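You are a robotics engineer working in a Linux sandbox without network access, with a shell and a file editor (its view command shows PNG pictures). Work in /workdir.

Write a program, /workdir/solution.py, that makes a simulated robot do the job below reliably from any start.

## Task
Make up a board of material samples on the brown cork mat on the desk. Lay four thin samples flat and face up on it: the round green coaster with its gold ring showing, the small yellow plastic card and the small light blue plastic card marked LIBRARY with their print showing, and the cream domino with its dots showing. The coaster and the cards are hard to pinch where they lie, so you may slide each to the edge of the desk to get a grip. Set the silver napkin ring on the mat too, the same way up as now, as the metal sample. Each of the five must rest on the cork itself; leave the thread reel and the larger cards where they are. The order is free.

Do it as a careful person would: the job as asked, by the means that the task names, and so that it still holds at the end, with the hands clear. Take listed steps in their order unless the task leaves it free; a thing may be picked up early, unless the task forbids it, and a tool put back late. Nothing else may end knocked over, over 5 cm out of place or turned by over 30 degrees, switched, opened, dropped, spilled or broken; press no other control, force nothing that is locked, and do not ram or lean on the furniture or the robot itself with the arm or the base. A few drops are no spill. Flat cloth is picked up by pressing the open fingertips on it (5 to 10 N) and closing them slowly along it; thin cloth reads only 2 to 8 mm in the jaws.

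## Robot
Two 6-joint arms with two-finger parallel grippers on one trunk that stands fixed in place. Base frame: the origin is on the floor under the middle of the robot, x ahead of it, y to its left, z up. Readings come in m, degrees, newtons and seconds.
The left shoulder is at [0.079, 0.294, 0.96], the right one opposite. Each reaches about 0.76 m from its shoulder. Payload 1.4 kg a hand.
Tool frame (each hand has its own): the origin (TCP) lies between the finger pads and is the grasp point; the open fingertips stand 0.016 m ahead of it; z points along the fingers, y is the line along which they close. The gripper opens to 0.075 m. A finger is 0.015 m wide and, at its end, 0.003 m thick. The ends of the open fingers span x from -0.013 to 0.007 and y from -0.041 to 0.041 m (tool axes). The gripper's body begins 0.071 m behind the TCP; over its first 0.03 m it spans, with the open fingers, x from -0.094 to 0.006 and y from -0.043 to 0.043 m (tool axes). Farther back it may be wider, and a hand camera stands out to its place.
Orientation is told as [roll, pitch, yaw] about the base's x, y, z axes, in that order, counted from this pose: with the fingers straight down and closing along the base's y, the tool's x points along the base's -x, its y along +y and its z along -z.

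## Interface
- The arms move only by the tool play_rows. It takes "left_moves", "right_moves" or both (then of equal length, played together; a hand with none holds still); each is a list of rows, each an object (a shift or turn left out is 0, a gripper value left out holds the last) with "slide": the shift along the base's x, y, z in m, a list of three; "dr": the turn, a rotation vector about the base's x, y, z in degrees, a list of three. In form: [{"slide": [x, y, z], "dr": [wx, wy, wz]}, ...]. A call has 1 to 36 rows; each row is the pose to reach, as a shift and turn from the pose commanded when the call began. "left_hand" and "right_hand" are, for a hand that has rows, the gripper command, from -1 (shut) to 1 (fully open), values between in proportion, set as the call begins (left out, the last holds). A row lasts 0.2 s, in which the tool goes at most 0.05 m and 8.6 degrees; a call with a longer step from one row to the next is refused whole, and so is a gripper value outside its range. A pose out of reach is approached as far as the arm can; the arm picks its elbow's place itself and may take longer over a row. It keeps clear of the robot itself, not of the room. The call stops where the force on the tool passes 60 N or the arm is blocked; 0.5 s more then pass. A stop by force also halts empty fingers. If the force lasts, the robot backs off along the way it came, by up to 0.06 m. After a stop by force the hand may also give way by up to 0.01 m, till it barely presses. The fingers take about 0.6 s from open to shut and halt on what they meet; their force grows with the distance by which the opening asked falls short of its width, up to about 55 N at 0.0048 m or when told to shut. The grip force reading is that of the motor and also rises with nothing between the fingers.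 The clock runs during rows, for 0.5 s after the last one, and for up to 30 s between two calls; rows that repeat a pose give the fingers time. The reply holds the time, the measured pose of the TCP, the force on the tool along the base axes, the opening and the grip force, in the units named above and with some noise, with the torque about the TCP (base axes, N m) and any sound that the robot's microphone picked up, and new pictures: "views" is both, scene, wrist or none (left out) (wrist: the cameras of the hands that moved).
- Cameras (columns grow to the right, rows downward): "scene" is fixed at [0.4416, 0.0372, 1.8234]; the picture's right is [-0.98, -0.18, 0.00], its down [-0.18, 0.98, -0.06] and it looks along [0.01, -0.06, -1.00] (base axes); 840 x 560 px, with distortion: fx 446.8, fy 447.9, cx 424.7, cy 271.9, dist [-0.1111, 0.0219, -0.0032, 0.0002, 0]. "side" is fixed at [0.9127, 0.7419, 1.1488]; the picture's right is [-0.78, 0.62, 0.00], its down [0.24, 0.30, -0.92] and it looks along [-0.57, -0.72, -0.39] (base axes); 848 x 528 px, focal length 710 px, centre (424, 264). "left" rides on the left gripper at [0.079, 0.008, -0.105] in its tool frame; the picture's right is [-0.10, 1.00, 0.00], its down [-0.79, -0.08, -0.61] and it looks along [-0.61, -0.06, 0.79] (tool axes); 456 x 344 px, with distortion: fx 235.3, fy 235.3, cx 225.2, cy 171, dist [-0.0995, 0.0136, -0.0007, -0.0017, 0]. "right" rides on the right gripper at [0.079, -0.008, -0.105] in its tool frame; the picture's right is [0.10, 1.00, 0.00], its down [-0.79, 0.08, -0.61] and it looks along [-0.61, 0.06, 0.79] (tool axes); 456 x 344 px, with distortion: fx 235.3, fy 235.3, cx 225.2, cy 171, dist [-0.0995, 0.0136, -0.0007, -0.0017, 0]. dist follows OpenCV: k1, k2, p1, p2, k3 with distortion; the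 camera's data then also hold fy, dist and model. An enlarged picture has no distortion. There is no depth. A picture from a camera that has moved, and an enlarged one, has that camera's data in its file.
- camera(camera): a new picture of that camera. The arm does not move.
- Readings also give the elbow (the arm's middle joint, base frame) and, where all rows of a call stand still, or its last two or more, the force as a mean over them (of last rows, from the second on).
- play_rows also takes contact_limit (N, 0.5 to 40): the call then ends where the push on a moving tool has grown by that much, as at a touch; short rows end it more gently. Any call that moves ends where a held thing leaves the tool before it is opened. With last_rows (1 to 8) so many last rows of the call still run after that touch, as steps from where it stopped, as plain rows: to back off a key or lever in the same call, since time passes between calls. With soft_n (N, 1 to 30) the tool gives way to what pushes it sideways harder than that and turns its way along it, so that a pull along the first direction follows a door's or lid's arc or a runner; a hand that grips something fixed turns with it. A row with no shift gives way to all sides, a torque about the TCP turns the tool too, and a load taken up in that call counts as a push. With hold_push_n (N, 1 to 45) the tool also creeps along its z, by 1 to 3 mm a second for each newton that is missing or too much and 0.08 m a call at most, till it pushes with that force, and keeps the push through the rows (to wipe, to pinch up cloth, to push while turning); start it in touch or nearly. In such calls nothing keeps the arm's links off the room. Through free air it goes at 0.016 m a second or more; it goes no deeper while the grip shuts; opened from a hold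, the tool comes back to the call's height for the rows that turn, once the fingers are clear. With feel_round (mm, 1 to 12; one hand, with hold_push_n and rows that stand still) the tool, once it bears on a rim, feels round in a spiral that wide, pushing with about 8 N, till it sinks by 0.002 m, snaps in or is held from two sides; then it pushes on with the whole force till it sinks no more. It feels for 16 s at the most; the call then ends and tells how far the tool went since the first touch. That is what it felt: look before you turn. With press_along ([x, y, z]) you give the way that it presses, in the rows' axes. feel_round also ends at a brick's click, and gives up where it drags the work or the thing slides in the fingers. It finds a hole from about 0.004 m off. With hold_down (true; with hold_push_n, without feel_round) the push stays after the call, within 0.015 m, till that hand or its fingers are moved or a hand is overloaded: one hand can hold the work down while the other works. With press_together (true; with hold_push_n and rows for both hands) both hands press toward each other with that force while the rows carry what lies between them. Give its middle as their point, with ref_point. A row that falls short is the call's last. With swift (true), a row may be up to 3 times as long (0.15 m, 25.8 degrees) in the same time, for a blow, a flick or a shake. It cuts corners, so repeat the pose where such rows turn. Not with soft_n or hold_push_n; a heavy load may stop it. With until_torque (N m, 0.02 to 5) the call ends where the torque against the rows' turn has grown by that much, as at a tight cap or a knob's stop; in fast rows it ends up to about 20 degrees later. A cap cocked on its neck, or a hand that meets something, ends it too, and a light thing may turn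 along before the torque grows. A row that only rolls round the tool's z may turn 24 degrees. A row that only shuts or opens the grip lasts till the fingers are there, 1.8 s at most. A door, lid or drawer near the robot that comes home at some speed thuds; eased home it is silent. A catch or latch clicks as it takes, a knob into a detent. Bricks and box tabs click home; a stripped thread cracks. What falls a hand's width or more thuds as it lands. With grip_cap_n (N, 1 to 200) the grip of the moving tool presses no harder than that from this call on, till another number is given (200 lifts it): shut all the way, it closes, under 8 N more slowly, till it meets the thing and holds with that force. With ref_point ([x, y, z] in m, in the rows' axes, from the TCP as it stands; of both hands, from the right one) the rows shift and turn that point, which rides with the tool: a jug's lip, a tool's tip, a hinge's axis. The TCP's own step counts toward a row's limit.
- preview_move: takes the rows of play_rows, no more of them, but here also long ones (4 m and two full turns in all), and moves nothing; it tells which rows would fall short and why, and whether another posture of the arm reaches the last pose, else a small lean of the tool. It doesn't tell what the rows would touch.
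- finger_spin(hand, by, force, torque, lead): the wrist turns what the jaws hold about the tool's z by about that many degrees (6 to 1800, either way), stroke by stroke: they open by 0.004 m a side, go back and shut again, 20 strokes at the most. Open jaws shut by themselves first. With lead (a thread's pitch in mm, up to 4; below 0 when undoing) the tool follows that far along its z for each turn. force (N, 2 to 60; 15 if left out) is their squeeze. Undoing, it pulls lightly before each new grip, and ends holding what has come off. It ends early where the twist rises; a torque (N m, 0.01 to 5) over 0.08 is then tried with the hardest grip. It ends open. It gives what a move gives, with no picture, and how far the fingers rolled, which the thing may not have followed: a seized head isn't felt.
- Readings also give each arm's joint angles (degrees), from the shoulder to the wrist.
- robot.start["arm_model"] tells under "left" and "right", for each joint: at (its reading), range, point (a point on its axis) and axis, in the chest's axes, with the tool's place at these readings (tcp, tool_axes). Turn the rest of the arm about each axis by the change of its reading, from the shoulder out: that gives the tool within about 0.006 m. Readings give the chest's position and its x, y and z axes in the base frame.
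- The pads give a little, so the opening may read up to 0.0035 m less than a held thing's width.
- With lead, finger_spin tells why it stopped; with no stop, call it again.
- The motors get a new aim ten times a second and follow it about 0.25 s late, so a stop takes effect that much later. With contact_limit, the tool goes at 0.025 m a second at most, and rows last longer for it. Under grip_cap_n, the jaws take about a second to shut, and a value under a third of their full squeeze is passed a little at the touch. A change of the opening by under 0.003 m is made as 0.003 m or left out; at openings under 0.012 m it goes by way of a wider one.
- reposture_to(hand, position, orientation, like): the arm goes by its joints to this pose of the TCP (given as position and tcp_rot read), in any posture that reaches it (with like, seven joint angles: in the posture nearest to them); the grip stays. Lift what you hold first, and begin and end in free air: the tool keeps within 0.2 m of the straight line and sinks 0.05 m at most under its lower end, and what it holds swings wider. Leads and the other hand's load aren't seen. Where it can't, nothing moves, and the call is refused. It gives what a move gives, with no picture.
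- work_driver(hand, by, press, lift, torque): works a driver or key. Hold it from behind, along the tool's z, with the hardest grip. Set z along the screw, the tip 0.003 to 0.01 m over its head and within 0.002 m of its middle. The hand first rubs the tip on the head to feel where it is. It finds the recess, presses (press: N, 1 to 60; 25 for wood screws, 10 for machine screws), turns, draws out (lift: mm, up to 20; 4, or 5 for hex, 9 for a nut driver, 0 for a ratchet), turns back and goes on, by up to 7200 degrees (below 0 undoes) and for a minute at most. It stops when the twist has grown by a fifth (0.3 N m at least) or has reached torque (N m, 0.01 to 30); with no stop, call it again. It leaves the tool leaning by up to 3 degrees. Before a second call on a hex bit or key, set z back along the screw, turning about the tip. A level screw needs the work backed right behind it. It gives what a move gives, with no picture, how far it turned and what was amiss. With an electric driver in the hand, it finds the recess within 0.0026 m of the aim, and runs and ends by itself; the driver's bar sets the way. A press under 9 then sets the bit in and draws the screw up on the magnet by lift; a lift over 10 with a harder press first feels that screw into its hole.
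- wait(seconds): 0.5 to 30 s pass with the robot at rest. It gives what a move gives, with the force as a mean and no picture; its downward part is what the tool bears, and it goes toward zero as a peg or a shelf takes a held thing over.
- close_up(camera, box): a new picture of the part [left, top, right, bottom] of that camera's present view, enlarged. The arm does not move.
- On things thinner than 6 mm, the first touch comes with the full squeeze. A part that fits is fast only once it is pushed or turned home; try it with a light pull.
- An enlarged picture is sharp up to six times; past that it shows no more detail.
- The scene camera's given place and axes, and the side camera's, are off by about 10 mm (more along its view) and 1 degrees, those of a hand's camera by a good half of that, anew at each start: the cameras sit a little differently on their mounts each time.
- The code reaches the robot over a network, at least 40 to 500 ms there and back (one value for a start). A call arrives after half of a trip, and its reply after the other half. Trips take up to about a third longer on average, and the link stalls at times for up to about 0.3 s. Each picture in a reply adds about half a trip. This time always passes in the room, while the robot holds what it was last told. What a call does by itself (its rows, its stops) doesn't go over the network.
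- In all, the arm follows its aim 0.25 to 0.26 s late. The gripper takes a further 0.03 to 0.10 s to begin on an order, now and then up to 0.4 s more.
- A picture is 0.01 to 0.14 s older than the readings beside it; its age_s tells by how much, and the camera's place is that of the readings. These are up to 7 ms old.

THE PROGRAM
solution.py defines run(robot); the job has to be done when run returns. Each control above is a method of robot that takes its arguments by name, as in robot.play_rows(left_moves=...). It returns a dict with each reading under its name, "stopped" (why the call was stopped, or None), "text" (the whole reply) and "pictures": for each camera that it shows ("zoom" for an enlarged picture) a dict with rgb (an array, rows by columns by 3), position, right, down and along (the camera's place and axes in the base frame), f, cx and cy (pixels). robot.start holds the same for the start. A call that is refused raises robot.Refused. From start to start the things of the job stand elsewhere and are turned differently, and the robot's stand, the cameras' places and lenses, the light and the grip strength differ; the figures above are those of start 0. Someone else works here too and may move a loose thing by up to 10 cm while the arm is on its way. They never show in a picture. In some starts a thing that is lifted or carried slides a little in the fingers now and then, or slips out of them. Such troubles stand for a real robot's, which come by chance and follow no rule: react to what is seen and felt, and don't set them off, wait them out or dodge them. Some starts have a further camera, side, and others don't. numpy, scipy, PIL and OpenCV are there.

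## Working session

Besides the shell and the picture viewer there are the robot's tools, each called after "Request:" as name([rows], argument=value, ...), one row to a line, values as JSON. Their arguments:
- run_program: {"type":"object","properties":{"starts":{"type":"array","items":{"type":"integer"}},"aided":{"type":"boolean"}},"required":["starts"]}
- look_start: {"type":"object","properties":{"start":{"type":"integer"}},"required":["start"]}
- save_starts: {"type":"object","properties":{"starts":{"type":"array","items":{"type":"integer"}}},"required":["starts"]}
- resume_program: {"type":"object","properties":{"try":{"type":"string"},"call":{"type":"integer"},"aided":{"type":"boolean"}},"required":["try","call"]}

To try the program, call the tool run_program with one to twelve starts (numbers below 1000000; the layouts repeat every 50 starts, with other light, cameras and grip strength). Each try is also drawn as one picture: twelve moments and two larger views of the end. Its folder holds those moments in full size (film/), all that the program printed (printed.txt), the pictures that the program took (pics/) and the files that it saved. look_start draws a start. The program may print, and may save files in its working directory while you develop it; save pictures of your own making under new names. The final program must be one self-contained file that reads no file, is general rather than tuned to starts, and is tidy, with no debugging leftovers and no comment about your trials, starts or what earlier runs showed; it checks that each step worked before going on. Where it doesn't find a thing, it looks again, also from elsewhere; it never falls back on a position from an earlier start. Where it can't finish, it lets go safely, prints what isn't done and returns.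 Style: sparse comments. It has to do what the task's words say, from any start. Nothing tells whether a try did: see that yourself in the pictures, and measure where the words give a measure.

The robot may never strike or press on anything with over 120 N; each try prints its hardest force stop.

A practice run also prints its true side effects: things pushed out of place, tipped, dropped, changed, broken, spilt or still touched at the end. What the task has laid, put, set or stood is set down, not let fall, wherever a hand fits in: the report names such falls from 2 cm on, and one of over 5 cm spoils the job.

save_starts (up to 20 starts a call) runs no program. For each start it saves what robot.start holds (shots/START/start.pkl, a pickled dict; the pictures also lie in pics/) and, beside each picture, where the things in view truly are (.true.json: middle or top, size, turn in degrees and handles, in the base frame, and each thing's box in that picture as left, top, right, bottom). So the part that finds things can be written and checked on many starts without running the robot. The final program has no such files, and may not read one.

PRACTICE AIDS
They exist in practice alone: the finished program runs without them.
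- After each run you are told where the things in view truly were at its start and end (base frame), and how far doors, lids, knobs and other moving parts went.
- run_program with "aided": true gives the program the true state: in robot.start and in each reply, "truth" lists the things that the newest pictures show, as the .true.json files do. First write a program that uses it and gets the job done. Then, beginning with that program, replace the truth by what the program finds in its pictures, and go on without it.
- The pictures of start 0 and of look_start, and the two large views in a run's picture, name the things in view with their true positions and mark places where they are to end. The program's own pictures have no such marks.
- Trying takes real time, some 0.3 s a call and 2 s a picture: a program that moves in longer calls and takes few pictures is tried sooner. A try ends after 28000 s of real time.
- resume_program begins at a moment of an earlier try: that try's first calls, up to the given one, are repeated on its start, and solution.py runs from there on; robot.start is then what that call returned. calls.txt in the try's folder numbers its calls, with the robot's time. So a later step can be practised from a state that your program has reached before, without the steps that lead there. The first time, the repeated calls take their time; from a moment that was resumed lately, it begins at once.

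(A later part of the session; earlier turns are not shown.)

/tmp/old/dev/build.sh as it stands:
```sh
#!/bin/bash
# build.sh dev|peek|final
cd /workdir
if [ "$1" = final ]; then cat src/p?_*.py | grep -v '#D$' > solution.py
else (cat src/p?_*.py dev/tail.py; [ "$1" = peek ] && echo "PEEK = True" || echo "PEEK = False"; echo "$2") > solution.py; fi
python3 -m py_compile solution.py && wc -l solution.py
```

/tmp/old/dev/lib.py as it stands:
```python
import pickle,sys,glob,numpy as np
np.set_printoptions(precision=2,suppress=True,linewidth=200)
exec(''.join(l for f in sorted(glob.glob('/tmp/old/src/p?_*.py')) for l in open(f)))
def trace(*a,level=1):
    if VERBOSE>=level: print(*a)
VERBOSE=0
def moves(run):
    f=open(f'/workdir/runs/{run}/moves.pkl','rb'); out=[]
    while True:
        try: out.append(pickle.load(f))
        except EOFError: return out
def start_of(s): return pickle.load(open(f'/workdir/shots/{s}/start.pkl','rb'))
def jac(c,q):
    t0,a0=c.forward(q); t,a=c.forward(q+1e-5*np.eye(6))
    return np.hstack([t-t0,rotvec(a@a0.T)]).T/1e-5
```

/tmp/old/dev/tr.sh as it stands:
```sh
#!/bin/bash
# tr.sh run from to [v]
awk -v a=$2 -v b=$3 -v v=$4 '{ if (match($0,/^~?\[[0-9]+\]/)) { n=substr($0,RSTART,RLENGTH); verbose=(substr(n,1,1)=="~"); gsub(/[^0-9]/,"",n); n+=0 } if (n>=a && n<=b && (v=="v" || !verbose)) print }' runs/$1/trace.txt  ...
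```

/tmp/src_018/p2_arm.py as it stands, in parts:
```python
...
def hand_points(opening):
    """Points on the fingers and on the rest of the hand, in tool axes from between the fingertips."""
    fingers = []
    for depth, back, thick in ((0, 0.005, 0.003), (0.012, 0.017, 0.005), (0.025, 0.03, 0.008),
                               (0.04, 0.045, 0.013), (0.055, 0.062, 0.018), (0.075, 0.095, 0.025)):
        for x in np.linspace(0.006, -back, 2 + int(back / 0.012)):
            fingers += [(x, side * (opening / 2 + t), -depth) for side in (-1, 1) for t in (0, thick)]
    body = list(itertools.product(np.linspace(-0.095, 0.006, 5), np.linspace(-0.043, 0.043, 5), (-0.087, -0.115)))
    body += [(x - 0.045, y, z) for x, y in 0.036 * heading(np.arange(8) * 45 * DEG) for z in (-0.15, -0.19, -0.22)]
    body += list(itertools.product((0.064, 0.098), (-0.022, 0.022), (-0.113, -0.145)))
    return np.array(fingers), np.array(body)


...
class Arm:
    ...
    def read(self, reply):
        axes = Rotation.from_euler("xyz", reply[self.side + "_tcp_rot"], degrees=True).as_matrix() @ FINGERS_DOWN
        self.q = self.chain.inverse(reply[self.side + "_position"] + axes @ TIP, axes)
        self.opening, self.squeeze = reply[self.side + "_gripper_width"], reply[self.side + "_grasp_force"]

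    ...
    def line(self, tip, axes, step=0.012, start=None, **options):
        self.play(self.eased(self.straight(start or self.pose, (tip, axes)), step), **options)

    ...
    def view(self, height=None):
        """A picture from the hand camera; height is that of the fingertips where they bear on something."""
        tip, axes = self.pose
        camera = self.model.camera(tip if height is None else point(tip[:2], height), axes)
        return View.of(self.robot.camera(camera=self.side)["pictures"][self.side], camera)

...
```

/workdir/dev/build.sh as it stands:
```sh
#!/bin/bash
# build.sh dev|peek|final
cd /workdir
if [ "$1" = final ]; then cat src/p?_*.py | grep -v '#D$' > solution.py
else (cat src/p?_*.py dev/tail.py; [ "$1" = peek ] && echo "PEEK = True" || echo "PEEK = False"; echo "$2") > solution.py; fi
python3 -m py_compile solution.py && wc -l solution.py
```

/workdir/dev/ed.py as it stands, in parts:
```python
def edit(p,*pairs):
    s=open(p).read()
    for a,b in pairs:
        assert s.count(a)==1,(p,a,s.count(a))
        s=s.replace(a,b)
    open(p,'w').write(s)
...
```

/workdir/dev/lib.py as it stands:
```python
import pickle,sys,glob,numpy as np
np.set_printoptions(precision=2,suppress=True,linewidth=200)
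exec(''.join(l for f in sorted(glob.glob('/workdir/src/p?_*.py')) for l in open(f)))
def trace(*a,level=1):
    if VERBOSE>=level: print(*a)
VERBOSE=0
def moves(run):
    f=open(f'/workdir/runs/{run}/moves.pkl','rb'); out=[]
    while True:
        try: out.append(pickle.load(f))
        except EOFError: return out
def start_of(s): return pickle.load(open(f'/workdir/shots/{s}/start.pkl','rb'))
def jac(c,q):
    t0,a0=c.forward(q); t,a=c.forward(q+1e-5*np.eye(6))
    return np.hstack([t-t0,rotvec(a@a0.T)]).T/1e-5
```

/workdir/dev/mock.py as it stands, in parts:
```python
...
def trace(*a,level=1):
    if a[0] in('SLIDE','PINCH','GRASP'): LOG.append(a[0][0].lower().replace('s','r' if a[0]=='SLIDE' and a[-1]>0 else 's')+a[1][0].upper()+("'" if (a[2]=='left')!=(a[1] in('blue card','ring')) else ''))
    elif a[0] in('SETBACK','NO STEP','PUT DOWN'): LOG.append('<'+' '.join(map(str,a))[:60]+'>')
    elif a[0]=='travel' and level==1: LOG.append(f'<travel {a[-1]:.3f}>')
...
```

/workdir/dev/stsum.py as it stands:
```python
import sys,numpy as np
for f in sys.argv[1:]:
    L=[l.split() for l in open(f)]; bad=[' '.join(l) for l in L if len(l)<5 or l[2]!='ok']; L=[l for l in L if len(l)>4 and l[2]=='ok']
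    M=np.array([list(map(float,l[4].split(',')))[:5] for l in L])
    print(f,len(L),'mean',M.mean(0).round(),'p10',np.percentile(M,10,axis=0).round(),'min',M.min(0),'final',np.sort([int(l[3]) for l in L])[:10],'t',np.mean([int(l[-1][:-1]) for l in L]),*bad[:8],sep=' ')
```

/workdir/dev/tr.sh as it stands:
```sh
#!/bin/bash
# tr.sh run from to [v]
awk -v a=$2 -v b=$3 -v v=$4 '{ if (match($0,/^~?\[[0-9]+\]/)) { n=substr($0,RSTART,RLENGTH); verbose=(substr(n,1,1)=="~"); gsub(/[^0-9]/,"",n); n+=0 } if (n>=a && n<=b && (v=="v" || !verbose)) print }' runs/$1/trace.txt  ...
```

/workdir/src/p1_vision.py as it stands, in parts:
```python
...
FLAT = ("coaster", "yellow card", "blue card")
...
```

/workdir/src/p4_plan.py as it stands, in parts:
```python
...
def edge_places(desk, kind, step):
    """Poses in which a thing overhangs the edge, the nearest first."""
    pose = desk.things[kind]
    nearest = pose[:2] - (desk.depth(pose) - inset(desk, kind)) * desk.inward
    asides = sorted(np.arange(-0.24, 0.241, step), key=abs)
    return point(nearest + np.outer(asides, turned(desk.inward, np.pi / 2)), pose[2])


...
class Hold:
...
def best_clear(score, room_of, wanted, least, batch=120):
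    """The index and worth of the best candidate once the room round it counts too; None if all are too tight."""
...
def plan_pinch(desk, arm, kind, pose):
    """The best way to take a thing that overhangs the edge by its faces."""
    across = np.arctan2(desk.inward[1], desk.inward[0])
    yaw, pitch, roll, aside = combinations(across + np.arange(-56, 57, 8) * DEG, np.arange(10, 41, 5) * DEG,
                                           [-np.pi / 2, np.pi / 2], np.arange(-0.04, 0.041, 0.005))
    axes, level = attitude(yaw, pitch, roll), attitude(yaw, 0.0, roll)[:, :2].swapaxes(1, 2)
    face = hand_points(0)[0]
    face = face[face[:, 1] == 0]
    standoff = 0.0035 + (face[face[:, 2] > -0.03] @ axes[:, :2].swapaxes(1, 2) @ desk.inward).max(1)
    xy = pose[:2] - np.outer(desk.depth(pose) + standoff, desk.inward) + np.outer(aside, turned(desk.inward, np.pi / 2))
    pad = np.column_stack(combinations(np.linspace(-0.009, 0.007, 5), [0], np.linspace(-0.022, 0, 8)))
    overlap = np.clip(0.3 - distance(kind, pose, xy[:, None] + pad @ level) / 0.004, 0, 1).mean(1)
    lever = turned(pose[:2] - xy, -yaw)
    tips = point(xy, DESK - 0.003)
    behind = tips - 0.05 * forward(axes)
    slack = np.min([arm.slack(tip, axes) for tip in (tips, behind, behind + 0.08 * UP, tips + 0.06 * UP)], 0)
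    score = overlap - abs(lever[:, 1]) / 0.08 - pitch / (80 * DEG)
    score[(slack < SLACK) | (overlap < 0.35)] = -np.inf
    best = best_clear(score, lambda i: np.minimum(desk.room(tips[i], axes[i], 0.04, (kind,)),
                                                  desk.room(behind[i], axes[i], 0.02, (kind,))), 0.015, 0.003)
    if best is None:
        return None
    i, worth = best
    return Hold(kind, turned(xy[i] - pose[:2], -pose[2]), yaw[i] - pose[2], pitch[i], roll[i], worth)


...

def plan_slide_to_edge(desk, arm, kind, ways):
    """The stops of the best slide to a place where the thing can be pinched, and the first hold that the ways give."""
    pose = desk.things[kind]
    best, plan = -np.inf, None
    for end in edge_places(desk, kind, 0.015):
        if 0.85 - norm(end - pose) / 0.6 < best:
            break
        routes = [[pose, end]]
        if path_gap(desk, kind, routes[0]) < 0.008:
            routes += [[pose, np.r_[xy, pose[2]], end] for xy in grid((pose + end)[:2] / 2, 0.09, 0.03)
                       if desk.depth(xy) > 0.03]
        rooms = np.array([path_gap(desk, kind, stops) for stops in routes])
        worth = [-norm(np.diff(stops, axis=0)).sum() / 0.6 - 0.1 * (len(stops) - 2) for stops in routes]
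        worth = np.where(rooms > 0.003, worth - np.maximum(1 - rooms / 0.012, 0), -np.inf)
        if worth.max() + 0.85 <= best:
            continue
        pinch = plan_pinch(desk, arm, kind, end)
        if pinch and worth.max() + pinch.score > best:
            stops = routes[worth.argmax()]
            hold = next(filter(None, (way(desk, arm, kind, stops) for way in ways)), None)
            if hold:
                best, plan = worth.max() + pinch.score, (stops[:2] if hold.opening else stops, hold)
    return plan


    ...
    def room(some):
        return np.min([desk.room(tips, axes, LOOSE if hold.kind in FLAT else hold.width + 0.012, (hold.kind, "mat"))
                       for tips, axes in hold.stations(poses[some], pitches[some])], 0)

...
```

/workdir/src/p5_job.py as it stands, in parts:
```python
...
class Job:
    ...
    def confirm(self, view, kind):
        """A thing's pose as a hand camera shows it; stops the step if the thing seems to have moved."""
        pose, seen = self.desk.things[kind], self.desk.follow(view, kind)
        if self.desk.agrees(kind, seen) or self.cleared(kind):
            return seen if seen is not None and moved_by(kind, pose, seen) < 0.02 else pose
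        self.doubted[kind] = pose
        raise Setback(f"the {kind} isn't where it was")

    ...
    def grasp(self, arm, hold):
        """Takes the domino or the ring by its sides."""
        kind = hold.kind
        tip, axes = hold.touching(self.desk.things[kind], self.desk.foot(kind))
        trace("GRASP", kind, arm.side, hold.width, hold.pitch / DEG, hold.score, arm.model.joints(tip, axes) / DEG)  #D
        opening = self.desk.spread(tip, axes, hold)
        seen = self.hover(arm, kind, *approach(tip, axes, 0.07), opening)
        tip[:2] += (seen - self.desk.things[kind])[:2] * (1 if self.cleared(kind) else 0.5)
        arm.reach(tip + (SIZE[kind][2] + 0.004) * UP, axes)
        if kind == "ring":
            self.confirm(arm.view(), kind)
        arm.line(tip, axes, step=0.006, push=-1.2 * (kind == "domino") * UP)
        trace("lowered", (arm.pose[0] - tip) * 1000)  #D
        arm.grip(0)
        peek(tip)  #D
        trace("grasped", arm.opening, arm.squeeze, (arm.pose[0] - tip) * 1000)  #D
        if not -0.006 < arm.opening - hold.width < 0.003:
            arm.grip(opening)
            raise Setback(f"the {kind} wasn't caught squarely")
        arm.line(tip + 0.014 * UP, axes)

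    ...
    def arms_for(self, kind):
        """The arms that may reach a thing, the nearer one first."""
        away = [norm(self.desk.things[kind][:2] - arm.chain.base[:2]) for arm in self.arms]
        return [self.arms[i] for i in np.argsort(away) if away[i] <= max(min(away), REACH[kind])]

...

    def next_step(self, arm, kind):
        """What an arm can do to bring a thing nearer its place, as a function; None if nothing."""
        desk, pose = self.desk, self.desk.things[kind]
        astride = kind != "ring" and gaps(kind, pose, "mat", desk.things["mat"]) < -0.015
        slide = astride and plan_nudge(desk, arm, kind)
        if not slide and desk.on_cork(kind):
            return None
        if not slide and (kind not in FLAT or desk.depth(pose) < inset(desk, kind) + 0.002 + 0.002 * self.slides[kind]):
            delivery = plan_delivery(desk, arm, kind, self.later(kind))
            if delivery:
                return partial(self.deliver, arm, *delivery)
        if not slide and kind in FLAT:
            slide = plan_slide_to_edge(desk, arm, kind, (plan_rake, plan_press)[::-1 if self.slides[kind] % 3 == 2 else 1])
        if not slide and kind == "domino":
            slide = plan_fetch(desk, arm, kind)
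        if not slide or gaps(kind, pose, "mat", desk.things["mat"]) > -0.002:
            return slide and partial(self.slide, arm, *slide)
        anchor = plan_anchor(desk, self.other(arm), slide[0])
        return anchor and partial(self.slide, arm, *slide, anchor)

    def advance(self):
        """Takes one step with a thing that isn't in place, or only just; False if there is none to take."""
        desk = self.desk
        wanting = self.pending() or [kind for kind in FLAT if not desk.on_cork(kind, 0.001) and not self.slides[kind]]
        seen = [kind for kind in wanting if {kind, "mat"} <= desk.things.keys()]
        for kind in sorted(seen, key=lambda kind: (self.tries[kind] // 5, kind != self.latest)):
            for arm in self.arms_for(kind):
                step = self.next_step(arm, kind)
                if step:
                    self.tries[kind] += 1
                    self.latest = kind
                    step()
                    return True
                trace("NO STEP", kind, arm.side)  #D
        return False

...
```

```bash
cd /workdir && cp -r src /tmp/src_019 && python3 - <<'E'
exec(open('dev/ed.py').read())
edit('src/p2_arm.py',("""    for depth, back, thick in ((0, 0.005, 0.003), (0.012, 0.017, 0.005), (0.025, 0.03, 0.008),
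                               (0.04, 0.045, 0.013), (0.055, 0.062, 0.018), (0.075, 0.095, 0.025)):
""","""    for depth, back, thick in ((0, 0.005, 0.003), (0.012, 0.017, 0.005), (0.025, 0.03, 0.008), (0.035, 0.04, 0.011),
                               (0.045, 0.05, 0.015), (0.055, 0.062, 0.018), (0.065, 0.078, 0.021), (0.075, 0.095, 0.025)):
"""))
edit('src/p4_plan.py',("""    best = best_clear(score, lambda i: np.minimum(desk.room(tips[i], axes[i], 0.04, (kind,)),
                                                  desk.room(behind[i], axes[i], 0.02, (kind,))), 0.015, 0.003)
""","""    lane = np.linspace(behind, tips, 3)
    best = best_clear(score, lambda i: desk.room(lane[:, i], axes[i], 0.042, (kind,)).min(0), 0.015, 0.003)
"""))
edit('src/p5_job.py',("""        if kind == "ring":
            self.confirm(arm.view(), kind)
        arm.line(tip, axes, step=0.006""","""        self.confirm(arm.view(), kind)
        arm.line(tip, axes, step=0.006"""))
E
dev/tr.sh 019_start61 0 400 | grep -n -E "PINCH|SLIDE|cork mat|SETBACK" | cut -c1-200; cat dev/stress.py | head -80
```

```text
2:[1] TRUE cork mat (0.505, 0.03, 0.733) -18.0 0
31:[52] SLIDE coaster right [ 0.4206 -0.3209 0.3988 -0.1827] [-78.75 70. 0. ] 1.13 0.0424
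49:[70] PINCH coaster right depth 0.0194 bite 0.0225 40.0 -0.3069 [ 48.47 -36.13 88.65 48.86 -48.78 19.73]
53:[73] TRUE cork mat (0.506, 0.031, 0.733) -18.0 0
54:[74] TRUE cork mat (0.506, 0.031, 0.744) -18.0 6
55:[75] TRUE cork mat (0.505, 0.031, 0.749) -18.0 9
57:[76] TRUE cork mat (0.522, 0.02, 0.733) -12.0 0
82:[102] SLIDE yellow card right [ 0.4512 -0.4303 0.3548 -0.5856] [67.65 70. 0. ] 0.9526 0.0546
103:[122] PINCH yellow card right depth 0.0182 bite 0.0254 10.0 0.7908 [-77.86 -20.77 115.05 -66.23 66.8 60.33]
128:[143] SLIDE blue card left [0.5314 0.3488 0.4728 0.476 ] [-63.53 70. 0. ] 1.05 0.0491
149:[165] PINCH blue card left depth 0.0203 bite 0.0256 10.0 0.5875 [ 51.51 -20.1 110.81 -69.16 -61.69 -62.86]
190:[199] TRUE cork mat (0.52, 0.02, 0.733) -13.0 0
214:[221] TRUE cork mat (0.52, 0.021, 0.733) -13.0 0
import sys; ARGS=sys.argv[1:]; sys.argv=sys.argv[:1]; __name__='x'
exec(open('dev/mock.py').read())
seed=int(ARGS[0]); only=ARGS[1:]
for r in runs():
    n=int(r.split('start')[-1])%50
    if only and str(n) not in only: continue
    R=np.random.default_rng(seed*100+n); target=R.choice(SAMPLES); done=[]; M=[]
    def disturb(J,kind):
        if kind!=target or done: return
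        W,d=J.W,J.desk
        for _ in range(200):
            p=W[kind]+point(R.uniform(0.05,0.1)*heading(R.uniform(0,6.3)),0.0)
            if min(gaps(kind,p,o,W[o]) for o in W if o!=kind)>0.015 and d.depth(rim(kind,p)).min()>0.01 and d.room_to_clutter(point(rim(kind,p),DESK)).min()>0.015 and min(a.away(p) for a in J.arms)<0.66 and d.depth(p)<0.23:
                done.append(p-W[kind]); W[kind]=p; return
    def hook(J):
        f=J.set_down
        def g(arm,hold,pose,pitch):
            M.append(min(border(hold.kind,pose,o) if k=='mat' else gaps(hold.kind,pose,k,o) for k,o in J.W.items() if k!=hold.kind)*1000); f(arm,hold,pose,pitch); J.W[hold.kind]=pose+R.normal(0,1,3)*[0.0045,0.0045,0.07]
        J.set_down=g; f2=J.slide
        def g2(arm,stops,hold,*a):
            f2(arm,stops,hold,*a); J.W[hold.kind]=stops[-1]+R.normal(0,1,3)*[0.002,0.002,0.06]
        J.slide=g2
        for a in J.arms: a.model.values[2]=R.normal(0,0.006); a.model.values[5:11]=R.normal(0,1,6)*np.array([1,.6,.6,2.5,1.5,2.5])*DEG
    t=time.time()
    try: J=dry(*from_run(r),disturb,hook)
    except Exception: print(r,traceback.format_exc()); continue
    T=J.W; m=min(min(border(k,T[k],T['mat']),*[gaps(k,T[k],o,T[o]) for o in SAMPLES if o!=k]) for k in SAMPLES) if len(T)>=6 and all(k in T for k in SAMPLES) else -1
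    print(seed,n,'FAIL '+str(J.pending()) if J.pending() else 'ok',f'{m*1000:.0f}',','.join(f'{x:.0f}' for x in M),' '.join(LOG).replace('SETBACK the ','').replace(" isn't where it was",'?')[:230],f'{time.time()-t:.0f}s',flush=True)
```

```bash
cd /workdir && dev/build.sh dev && (python3 dev/stress.py 21 > /tmp/st21.txt 2>&1 &) ; cd /workdir && python3 dev/stress.py 22 > /tmp/st22.txt 2>&1 & sleep 570; cat /tmp/st21.txt | cut -c1-200
```

```text
1876 solution.py
21 0 ok 11 10,16,12,25,17 rC pC rY pY rB pB gD gR <ring?> gR 18s
21 1 ok 3 11,11,9,25,17 rC pC rY pY rB <blue card?> rB pB gD gR 21s
21 2 ok 11 16,13,13,25,17 rC <coaster?> rC pC rY pY rB rB pB gD gR 20s
21 3 ok 11 17,16,14,20,23 rC pC rY pY rB <blue card?> rB pB gD gR 19s
21 4 ok 10 17,12,18,21,18 rC pC rY pY rB pB sD <domino?> gD gR 19s
21 5 ok 6 17,12,9,24,17 rC pC rY pY rB <blue card?> rB pB gD gR 21s
21 6 ok 7 10,15,12,22,18 rC pC rY <yellow card?> rY pY rB pB gD gR 20s
21 7 ok 5 16,16,17,14,24 rC pC rY pY rB pB sD <domino?> gD gR 18s
21 8 ok 5 23,18,17,19,11 rC pC rY pY rB pB sD gD gR <ring?> gR 23s
21 9 ok 12 17,20,24,22,17 rC pC rY <yellow card?> rY pY rB pB gD gR 20s
21 10 ok 7 16,19,13,21,17 rC pC rY pY rB pB gD <domino?> gD gR 18s
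21 11 ok 2 17,15,6,25,22 rC pC rY pY rB pB gD gR <ring?> gR 19s
21 12 ok 6 22,17,24,19,11 rC pC rY pY rB <blue card?> rB pB gD gR 21s
21 13 ok 14 16,17,21,21,20 rC pC rY pY rB pB gD gR <ring?> gR 20s
21 14 ok 14 17,14,13,21,19 rC pC sY <yellow card?> rY pY rB pB gD gR 20s
21 15 ok 10 16,20,11,17,18 rC pC rY pY rB <blue card?> rB rB pB gD gR 19s
21 16 ok 7 17,14,18,17,11 rC <coaster?> rC rC pC sY pY rB pB gD gR 23s
21 17 ok 5 17,24,19,18,17 rC <coaster?> rC pC rY pY rB pB gD gR 19s
21 18 ok 10 16,29,16,20,17 rC <coaster?> rC pC rY pY rB pB gD gR 21s
21 19 ok 8 10,15,13,21,23 rC pC rY pY sB pB gD gR <ring?> gR 20s
21 20 ok 7 10,19,13,24,18 rC pC rY pY rB pB gD gR <ring?> gR 17s
21 21 ok 12 22,16,16,22,24 rC pC rY <yellow card?> rY pY rB pB gD gR 20s
21 22 ok 11 17,16,12,22,17 rC <coaster?> rC pC sY pY rB pB gD gR 22s
21 23 ok 14 17,24,20,17,18 rC pC rY pY rB pB gD gR <ring?> gR 20s
21 24 ok 5 16,14,12,16,17 rC pC rY <yellow card?> rY pY rB pB gD gR 20s
21 25 ok 11 17,18,21,18,18 rC pC rY pY rB rB pB gD <domino?> gD gR 19s
21 26 ok 11 23,13,13,21,24 rC pC rY pY sB pB gD gR <ring?> gR 21s
21 27 ok 9 28,19,21,16,11 rC pC rY pY rB <blue card?> rB pB gD gR 20s
```

View /workdir/runs/019_start61/map052.jpg

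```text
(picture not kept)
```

```bash
cd /workdir && grep -H "PINCH" runs/01[4-9]*/trace.txt | sed -E 's/runs\///; s/\/trace.txt:/ /; s/ card//' | awk '{print $11, $10, $1, $4, $5, $7, $9}' | sort -n | head -24; grep -c . /tmp/st21.txt /tmp/st22.txt
```

```text
-1.09 40.0 016_start36 coaster right 0.0194 0.0189
-0.3069 40.0 019_start61 coaster right 0.0194 0.0225
-0.2053 40.0 016_start11 coaster right 0.0181 0.0271
0.1397 40.0 017_start32 blue left 0.016 0.0232
0.2692 10.0 018_start51 blue left 0.0136 0.0149
0.3105 10.0 019_start58 yellow right 0.0126 0.0247
0.3956 40.0 017_start27 coaster right 0.0166 0.0232
0.4398 30.0 014_start33 blue left 0.0147 0.0274
0.4604 10.0 017_start70 yellow right 0.0211 0.0185
0.4616 10.0 017_start28 blue left 0.0133 0.0241
0.4688 10.0 017_start27 yellow right 0.0124 0.0245
0.4728 10.0 019_start58 blue left 0.0107 0.0276
0.4871 10.0 014_start23 blue left 0.0123 0.0205
0.4943 10.0 019_start60 yellow right 0.0145 0.0238
0.4953 15.0 018_start26 blue left 0.0178 0.0273
0.5076 10.0 018_start51 blue left 0.0091 0.028
0.5107 10.0 019_start54 yellow right 0.0067 0.0302
0.5169 25.0 019_start55 blue left 0.0145 0.0275
0.5173 10.0 014_start21 blue left 0.0191 0.0271
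0.5201 15.0 017_start37 blue left 0.02 0.0255
0.5205 35.0 016_start33 blue left 0.0083 0.0327
0.5206 15.0 017_start39 blue left 0.0195 0.0242
0.5283 20.0 017_start26 blue left 0.018 0.0283
0.5285 10.0 014_start19 blue left 0.021 0.0167
/tmp/st21.txt:29
/tmp/st22.txt:30
```

```bash
cd /workdir && dev/tr.sh 016_start36 0 400 | grep -E "PINCH|SLIDE|cork mat|SETBACK|GRASP" | cut -c1-200; ls runs/016_start36/map*; dev/tr.sh 017_start32 0 400 | grep -E "PINCH|SLIDE|cork mat|SETBACK|GRASP" | cut -c1-200; ls runs/017_start32/map*
```

```text
[1] TRUE cork mat (0.503, 0.065, 0.734) -95.0 0
[55] SLIDE coaster right [ 0.5805 -0.1612 0.393 -0.1429] [-3.75 50. 0. ] 1.07 0.0532
[77] PINCH coaster right depth 0.0194 bite 0.0189 40.0 -1.09 [ 51.93 -30.3 74.61 62.97 -45.82 31.68]
[81] TRUE cork mat (0.504, 0.064, 0.734) -95.0 0
[83] TRUE cork mat (0.505, 0.064, 0.734) -95.0 0
[106] SLIDE yellow card right [ 0.4967 -0.3024 0.3556 -0.5147] [73.96 70. 0. ] 0.4043 0.0539
[130] SLIDE yellow card right [ 0.367 -0.5134 0.3539 -0.5121] [-10.77 70. 0. ] 1.43 0.0426
[148] PINCH yellow card right depth 0.0124 bite 0.0322 10.0 0.8488 [-73.73 -29.44 112.68 -24.34 76.59 23.27]
[150] SETBACK the yellow card isn't where it was
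[156] PINCH yellow card right depth 0.0125 bite 0.0322 10.0 0.849 [-73.73 -29.44 112.68 -24.34 76.59 23.27]
[183] SLIDE blue card left [0.5371 0.3998 0.4431 0.409 ] [ 7.05 70. 0. ] 1.4 0.0562
[205] PINCH blue card left depth 0.0117 bite 0.033 10.0 0.8637 [ 44.67 -18.42 114.24 -69.87 -63.46 -69.23]
[229] GRASP domino right 0.024 46.0 -1.01 [ 20.73 -29.44 61.12 9. 13.29 -16.21]
[243] TRUE cork mat (0.507, 0.065, 0.734) -94.0 0
[251] GRASP ring left 0.045 62.0 -0.461 [ -0.67 -55.4 104.84 14.41 0.65 -2.52]
runs/016_start36/map006.jpg
runs/016_start36/map031.jpg
runs/016_start36/map055.jpg
runs/016_start36/map077.jpg
runs/016_start36/map106.jpg
runs/016_start36/map130.jpg
runs/016_start36/map148.jpg
runs/016_start36/map156.jpg
runs/016_start36/map183.jpg
runs/016_start36/map205.jpg
runs/016_start36/map229.jpg
runs/016_start36/map251.jpg
runs/016_start36/map273.jpg
[1] TRUE cork mat (0.487, 0.143, 0.746) 2.0 0
[67] SLIDE coaster right [ 0.4621 -0.0379 0.4269 -0.1007] [60.32 70. 0. ] 1.42 0.0424
[86] PINCH coaster right depth 0.0194 bite 0.0236 10.0 0.6824 [ 56.65 -25.38 92.27 1.98 -79.21 -22.04]
[88] SETBACK the coaster isn't where it was
[95] PINCH coaster right depth 0.0194 bite 0.0236 10.0 0.6815 [ 56.65 -25.38 92.27 1.98 -79.21 -22.05]
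[121] SLIDE yellow card right [ 0.5683 -0.3515 0.4434 -0.3607] [-17.54 65. 0. ] 1.19 0.0539
[142] PINCH yellow card right depth 0.0137 bite 0.0275 10.0 0.8195 [-41.13 -20.4 117.13 -66.35 65.53 68.56]
[156] TRUE cork mat (0.488, 0.143, 0.746) 2.0 0
[167] SLIDE blue card left [0.5119 0.3973 0.3861 0.403 ] [-13.1 70. 0. ] 1.12 0.0539
[186] SLIDE blue card left [0.3988 0.4171 0.3852 0.4161] [-13.84 70. 0. ] 1.23 0.0539
[205] PINCH blue card left depth 0.016 bite 0.0232 40.0 0.1397 [ -5.97 -47.41 142.58 -45.57 29.85 59.82]
[229] GRASP domino right 0.024 62.0 -0.5582 [ 10.94 -30.23 52.47 61.76 -27.04 71.46]
[252] GRASP ring left 0.045 62.0 -0.4599 [ 8.43 -31.72 55.6 39.44 -2.08 2.27]
runs/017_start32/map008.jpg
runs/017_start32/map038.jpg
runs/017_start32/map067.jpg
runs/017_start32/map086.jpg
runs/017_start32/map095.jpg
runs/017_start32/map121.jpg
runs/017_start32/map142.jpg
runs/017_start32/map167.jpg
runs/017_start32/map186.jpg
runs/017_start32/map205.jpg
runs/017_start32/map229.jpg
runs/017_start32/map252.jpg
runs/017_start32/map275.jpg
```

View /workdir/runs/016_start36/map055.jpg

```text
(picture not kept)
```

```bash
cd /workdir && sleep 200; tail -12 /tmp/st21.txt | cut -c1-200; python3 dev/stsum.py /tmp/st21.txt; python3 dev/stsum.py /tmp/st22.txt; cat dev/mock.py
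```

```text
21 27 ok 9 28,19,21,16,11 rC pC rY pY rB <blue card?> rB pB gD gR 20s
21 28 ok 12 16,17,23,21,22 rC pC rY pY rB rB pB gD <domino?> gD gR 20s
21 29 ok 7 16,15,20,10,18 rC pC rY pY rB <blue card?> rB pB gD gR 21s
21 30 ok 9 16,19,27,16,17 rC <coaster?> rC pC rY pY rB pB gD gR 20s
21 31 ok 9 16,31,21,14,21 rC pC rY pY rB <blue card?> rB pB gD gR 21s
21 32 ok 6 23,14,19,21,19 rC pC rY pY rB pB gD gR <ring?> gR 20s
21 33 ok 11 16,17,22,21,18 rC pC rY pY rB pB gD <domino?> gD gR 19s
21 34 ok 11 16,13,14,27,18 rC pC rY <yellow card?> rY pY rB pB gD gR 20s
21 35 ok 5 10,11,14,19,18 rC pC rY rY pY rB pB gD <domino?> gD gR 18s
21 36 ok 9 17,16,17,23,27 rC pC rY pY rB pB gD gR <ring?> gR 19s
21 37 ok 13 16,13,26,22,18 rC pC rY pY rB <blue card?> rB pB gD gR 19s
21 38 ok 7 16,15,11,24,21 rC pC rY pY rB pB gD <domino?> gD gR 17s
/tmp/st21.txt 39 mean [17. 17. 16. 20. 18.] p10 [10. 13. 11. 16. 16.] min [10. 11.  6. 10. 11.] final [2 3 5 5 5 5 5 6 6 6] t 19.794871794871796
/tmp/st22.txt 40 mean [17. 17. 15. 20. 19.] p10 [11. 12. 10. 14. 17.] min [10.  8.  9. 13. 11.] final [2 3 3 3 4 4 4 5 5 6] t 19.35
"""Planner-level dry run: ideal arms, truth instead of pictures."""
exec(open('dev/lib.py').read()); import time,re,json,traceback
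def peek(*a): pass
def trace_reply(*a): pass
def trace_survey(*a): pass
LOG=[]
def trace(*a,level=1):
    if a[0] in('SLIDE','PINCH','GRASP'): LOG.append(a[0][0].lower().replace('s','r' if a[0]=='SLIDE' and a[-1]>0 else 's')+a[1][0].upper()+("'" if (a[2]=='left')!=(a[1] in('blue card','ring')) else ''))
    elif a[0] in('SETBACK','NO STEP','PUT DOWN'): LOG.append('<'+' '.join(map(str,a))[:60]+'>')
    elif a[0]=='travel' and level==1: LOG.append(f'<travel {a[-1]:.3f}>')
class Fake:
    Refused=type('Refused',(Exception,),{})
    def __init__(s,st): s.start=st
    def camera(s,camera): return {'pictures':s.start['pictures']}
def layout(n):
    f=f'dev/lay{n}.pkl'
    if not os.path.exists(f):
        st=start_of(n); d=Desk(Fake(st)); v=View.of(st['pictures']['scene']); d.whole=v; d.top=from_above([v]); d.locate_edge(d.top); d.locate(d.top,SIZE)
        pickle.dump((d.things,d.inward,d.offset),open(f,'wb'))
    return pickle.load(open(f,'rb'))
import os
def dry(n,things,inward,offset,clutter,disturb=None,hook=None):
    LOG.clear(); J=Job(Fake(start_of(n))); d=J.desk; W={k:p.copy() for k,p in things.items()}; J.W=W
    d.inward,d.offset=inward,offset; d.top,d.clutter=clutter; S={'held':None}; J.S=S
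    def survey(depth=0): d.things={k:p.copy() for k,p in W.items()}
    d.survey=survey; d.sight=lambda arm,sure=False:None; d.enlarged=lambda *a:None; d.follow=lambda view,kind:W[kind].copy()
    J.shift_in_hand=lambda view,arm,hold:np.zeros(3) if S['held'] else None
    globals()['follow_outlined']=lambda view,kind,guess,z,depth=None:guess
    for arm in J.arms:
        arm.registered=True; arm.idle_squeeze=40; arm.view=lambda z=None:None
        def play(path,opening=None,push=None,arm=arm):
            path=np.array(path); sl=arm.chain.slack(path).min()
            if sl<0: LOG.append(f'<slack {sl/DEG:.0f}>')
            arm.q=arm.aim=path[-1]
            if opening is not None: arm.grip(opening)
        def grip(opening,arm=arm):
            h=S['held']; arm.opening=max(opening,h.width if h else 0); arm.squeeze=55 if h and opening<h.width else 40*(opening==0)
        arm.play,arm.grip=play,grip
    def wrap(name):
        f=getattr(J,name)
        def g(arm,*a):
            hold=[x for x in a if isinstance(x,Hold)][0]
            if disturb and name!='set_down': disturb(J,hold.kind)
            if name in('pinch','grasp'):
                if d.agrees(hold.kind,W[hold.kind]): S['held']=hold
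                f(arm,*a); del W[hold.kind]
            else:
                f(arm,*a); W[hold.kind]=(a[0][-1] if name=='slide' else a[1]).copy(); S['held']=None
        setattr(J,name,g)
    for name in('slide','pinch','grasp','set_down'): wrap(name)
    if hook: hook(J)
    import io,contextlib
    with contextlib.redirect_stdout(io.StringIO()): J.work()
    return J
def from_run(run):
    im,o,a,m,w,things,inw,off,_=pickle.load(open(sorted(glob.glob(f'{run}/top*.pkl'))[0],'rb'))
    d=Desk.__new__(Desk); d.top=View(cv2.imdecode(im,1),o,a,m,white=w); d.things,d.inward,d.offset=things,inw,off; d.locate_clutter()
    return int(run.split('start')[-1])%50,things,inw,off,(d.top,d.clutter)
def runs():
    R={int(r.split('start')[-1])%50:r for r in sorted(glob.glob('runs/*')) if glob.glob(r+'/top*.pkl') and int(r.split('start')[-1])%50<40}
    return [R[k] for k in sorted(R)]
if __name__=='__main__':
    for r in runs():
        if len(sys.argv)>1 and str(int(r.split('start')[-1])%50) not in sys.argv[1:]: continue
        t=time.time(); J=dry(*from_run(r)); print(r[5:],J.pending(),' '.join(LOG),f'{time.time()-t:.0f}s',flush=True)
```

```bash
cd /workdir && python3 - <<'E'
exec(open('dev/ed.py').read())
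edit('src/p4_plan.py',("""def plan_slide_to_edge(desk, arm, kind, ways):""","""def plan_slide_to_edge(desk, arm, kind, ways, least):"""),
("""    pose = desk.things[kind]
    best, plan = -np.inf, None
    for end in edge_places""","""    pose = desk.things[kind]
    best, plan = least, None
    for end in edge_places"""))
edit('src/p5_job.py',("""    def next_step(self, arm, kind):""","""    def next_step(self, arm, kind, least):"""),
("""            slide = plan_slide_to_edge(desk, arm, kind, (plan_rake, plan_press)[::-1 if self.slides[kind] % 3 == 2 else 1])
""","""            ways = (plan_press, plan_rake) if self.slides[kind] % 3 == 2 else (plan_rake, plan_press)
            slide = plan_slide_to_edge(desk, arm, kind, ways, least)
"""),
('''        """Takes one step with a thing that isn't in place, or only just; False if there is none to take."""''',
'''        """Takes one step with a thing that isn't in place, or only just; False if there is none to take.

        Flat things go first, and of those the ones with a good way to the edge.
        """'''),
("""        for kind in sorted(seen, key=lambda kind: (self.tries[kind] // 5, kind != self.latest)):
            for arm in self.arms_for(kind):
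                step = self.next_step(arm, kind)
""","""        choices = [(kind, 0.0) for kind in seen if kind in FLAT] + [(kind, -np.inf) for kind in seen]
        for kind, least in sorted(choices, key=lambda choice: (self.tries[choice[0]] // 5, choice[0] != self.latest)):
            for arm in self.arms_for(kind):
                step = self.next_step(arm, kind, least)
"""),
("""trace("NO STEP", kind, arm.side)  #D""","""trace("NO STEP", kind, arm.side, least)  #D"""))
E
dev/build.sh dev && (python3 dev/mock.py 11 36 32 27 0 1 2 3 4 5 6 7 8 9 10 12 13 14 15 16 > /tmp/m1.txt 2>&1 & python3 dev/mock.py 17 18 19 20 21 22 23 24 25 26 28 29 30 31 33 34 35 37 38 39 > /tmp/m2.txt 2>&1; wait); cat /tmp/m1.txt /tmp/m2.txt | cut -c1-200
```

```text
1881 solution.py
008_start0 [] rC pC rY pY rB pB gD gR 15s
018_start51 [] rC pC rY pY rB pB gD gR 18s
018_start52 [] rC pC rY pY rB pB gD gR 18s
018_start53 [] rC pC rY pY rB pB gD gR 18s
019_start54 [] rC pC rY pY rB pB sD gD gR 19s
019_start55 [] rC pC rY pY rB pB gD gR 17s
019_start56 [] rC pC rY pY rB pB gD gR 16s
019_start57 [] rC pC rY pY rB pB sD gD gR 17s
019_start58 [] rC pC rY pY rB pB sD gD gR 21s
019_start59 [] rC pC rY pY rB pB gD gR 17s
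019_start60 [] rC pC rY pY rB pB gD gR 18s
019_start61 [] rC pC rY pY rB pB gD gR 19s
019_start62 [] rC pC rY pY rB pB gD gR 17s
019_start63 [] rC pC rY pY rB pB gD gR 19s
019_start64 [] rC pC rY pY sB pB gD gR 17s
019_start65 [] rC pC rY pY rB pB gD gR 16s
013_start16 [] rC pC rY pY rB pB gD gR 18s
017_start27 [] rC pC <NO STEP yellow card right 0.0> rB pB <NO STEP yellow card right 0.0> rY pY gD gR 20s
017_start32 [] rC pC rY pY <NO STEP blue card left 0.0> rB pB gD gR 19s
016_start36 [] rC pC rY pY rB pB gD gR 17s
010_start17 [] rC pC rY pY rB pB gD gR 17s
014_start18 [] rC pC rY pY rB pB gD gR 18s
014_start19 [] rC pC rY pY rB pB gD gR 18s
017_start70 [] rC pC rY pY rB pB gD gR 16s
014_start21 [] rC pC rY pY rB pB gD gR 17s
014_start22 [] rC pC sY pY rB pB gD gR 18s
014_start23 [] rC pC sY pY rB pB gD gR 18s
014_start24 [] rC pC rY pY rB pB gD gR 17s
017_start25 [] rC pC rY pY rB rB pB gD gR 18s
018_start26 [] rC pC rY pY sB pB gD gR 19s
017_start28 [] rC pC rY pY rB pB gD gR 16s
014_start29 [] rC pC rY pY rB pB gD gR 17s
017_start30 [] rC pC rY pY sB pB gD gR 18s
017_start31 [] rC pC sY pY sB pB gD gR 20s
016_start33 [] rC pC rY pY rB pB gD gR 19s
016_start34 [] rC pC rY pY rB pB gD gR 17s
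017_start35 [] rC pC rY pY rB pB gD gR 16s
017_start37 [] rC pC rY pY rB pB gD gR 19s
017_start38 [] rC pC rY pY rB pB gD gR 17s
017_start39 [] rC pC rY pY rB pB sD gD gR 19s
```

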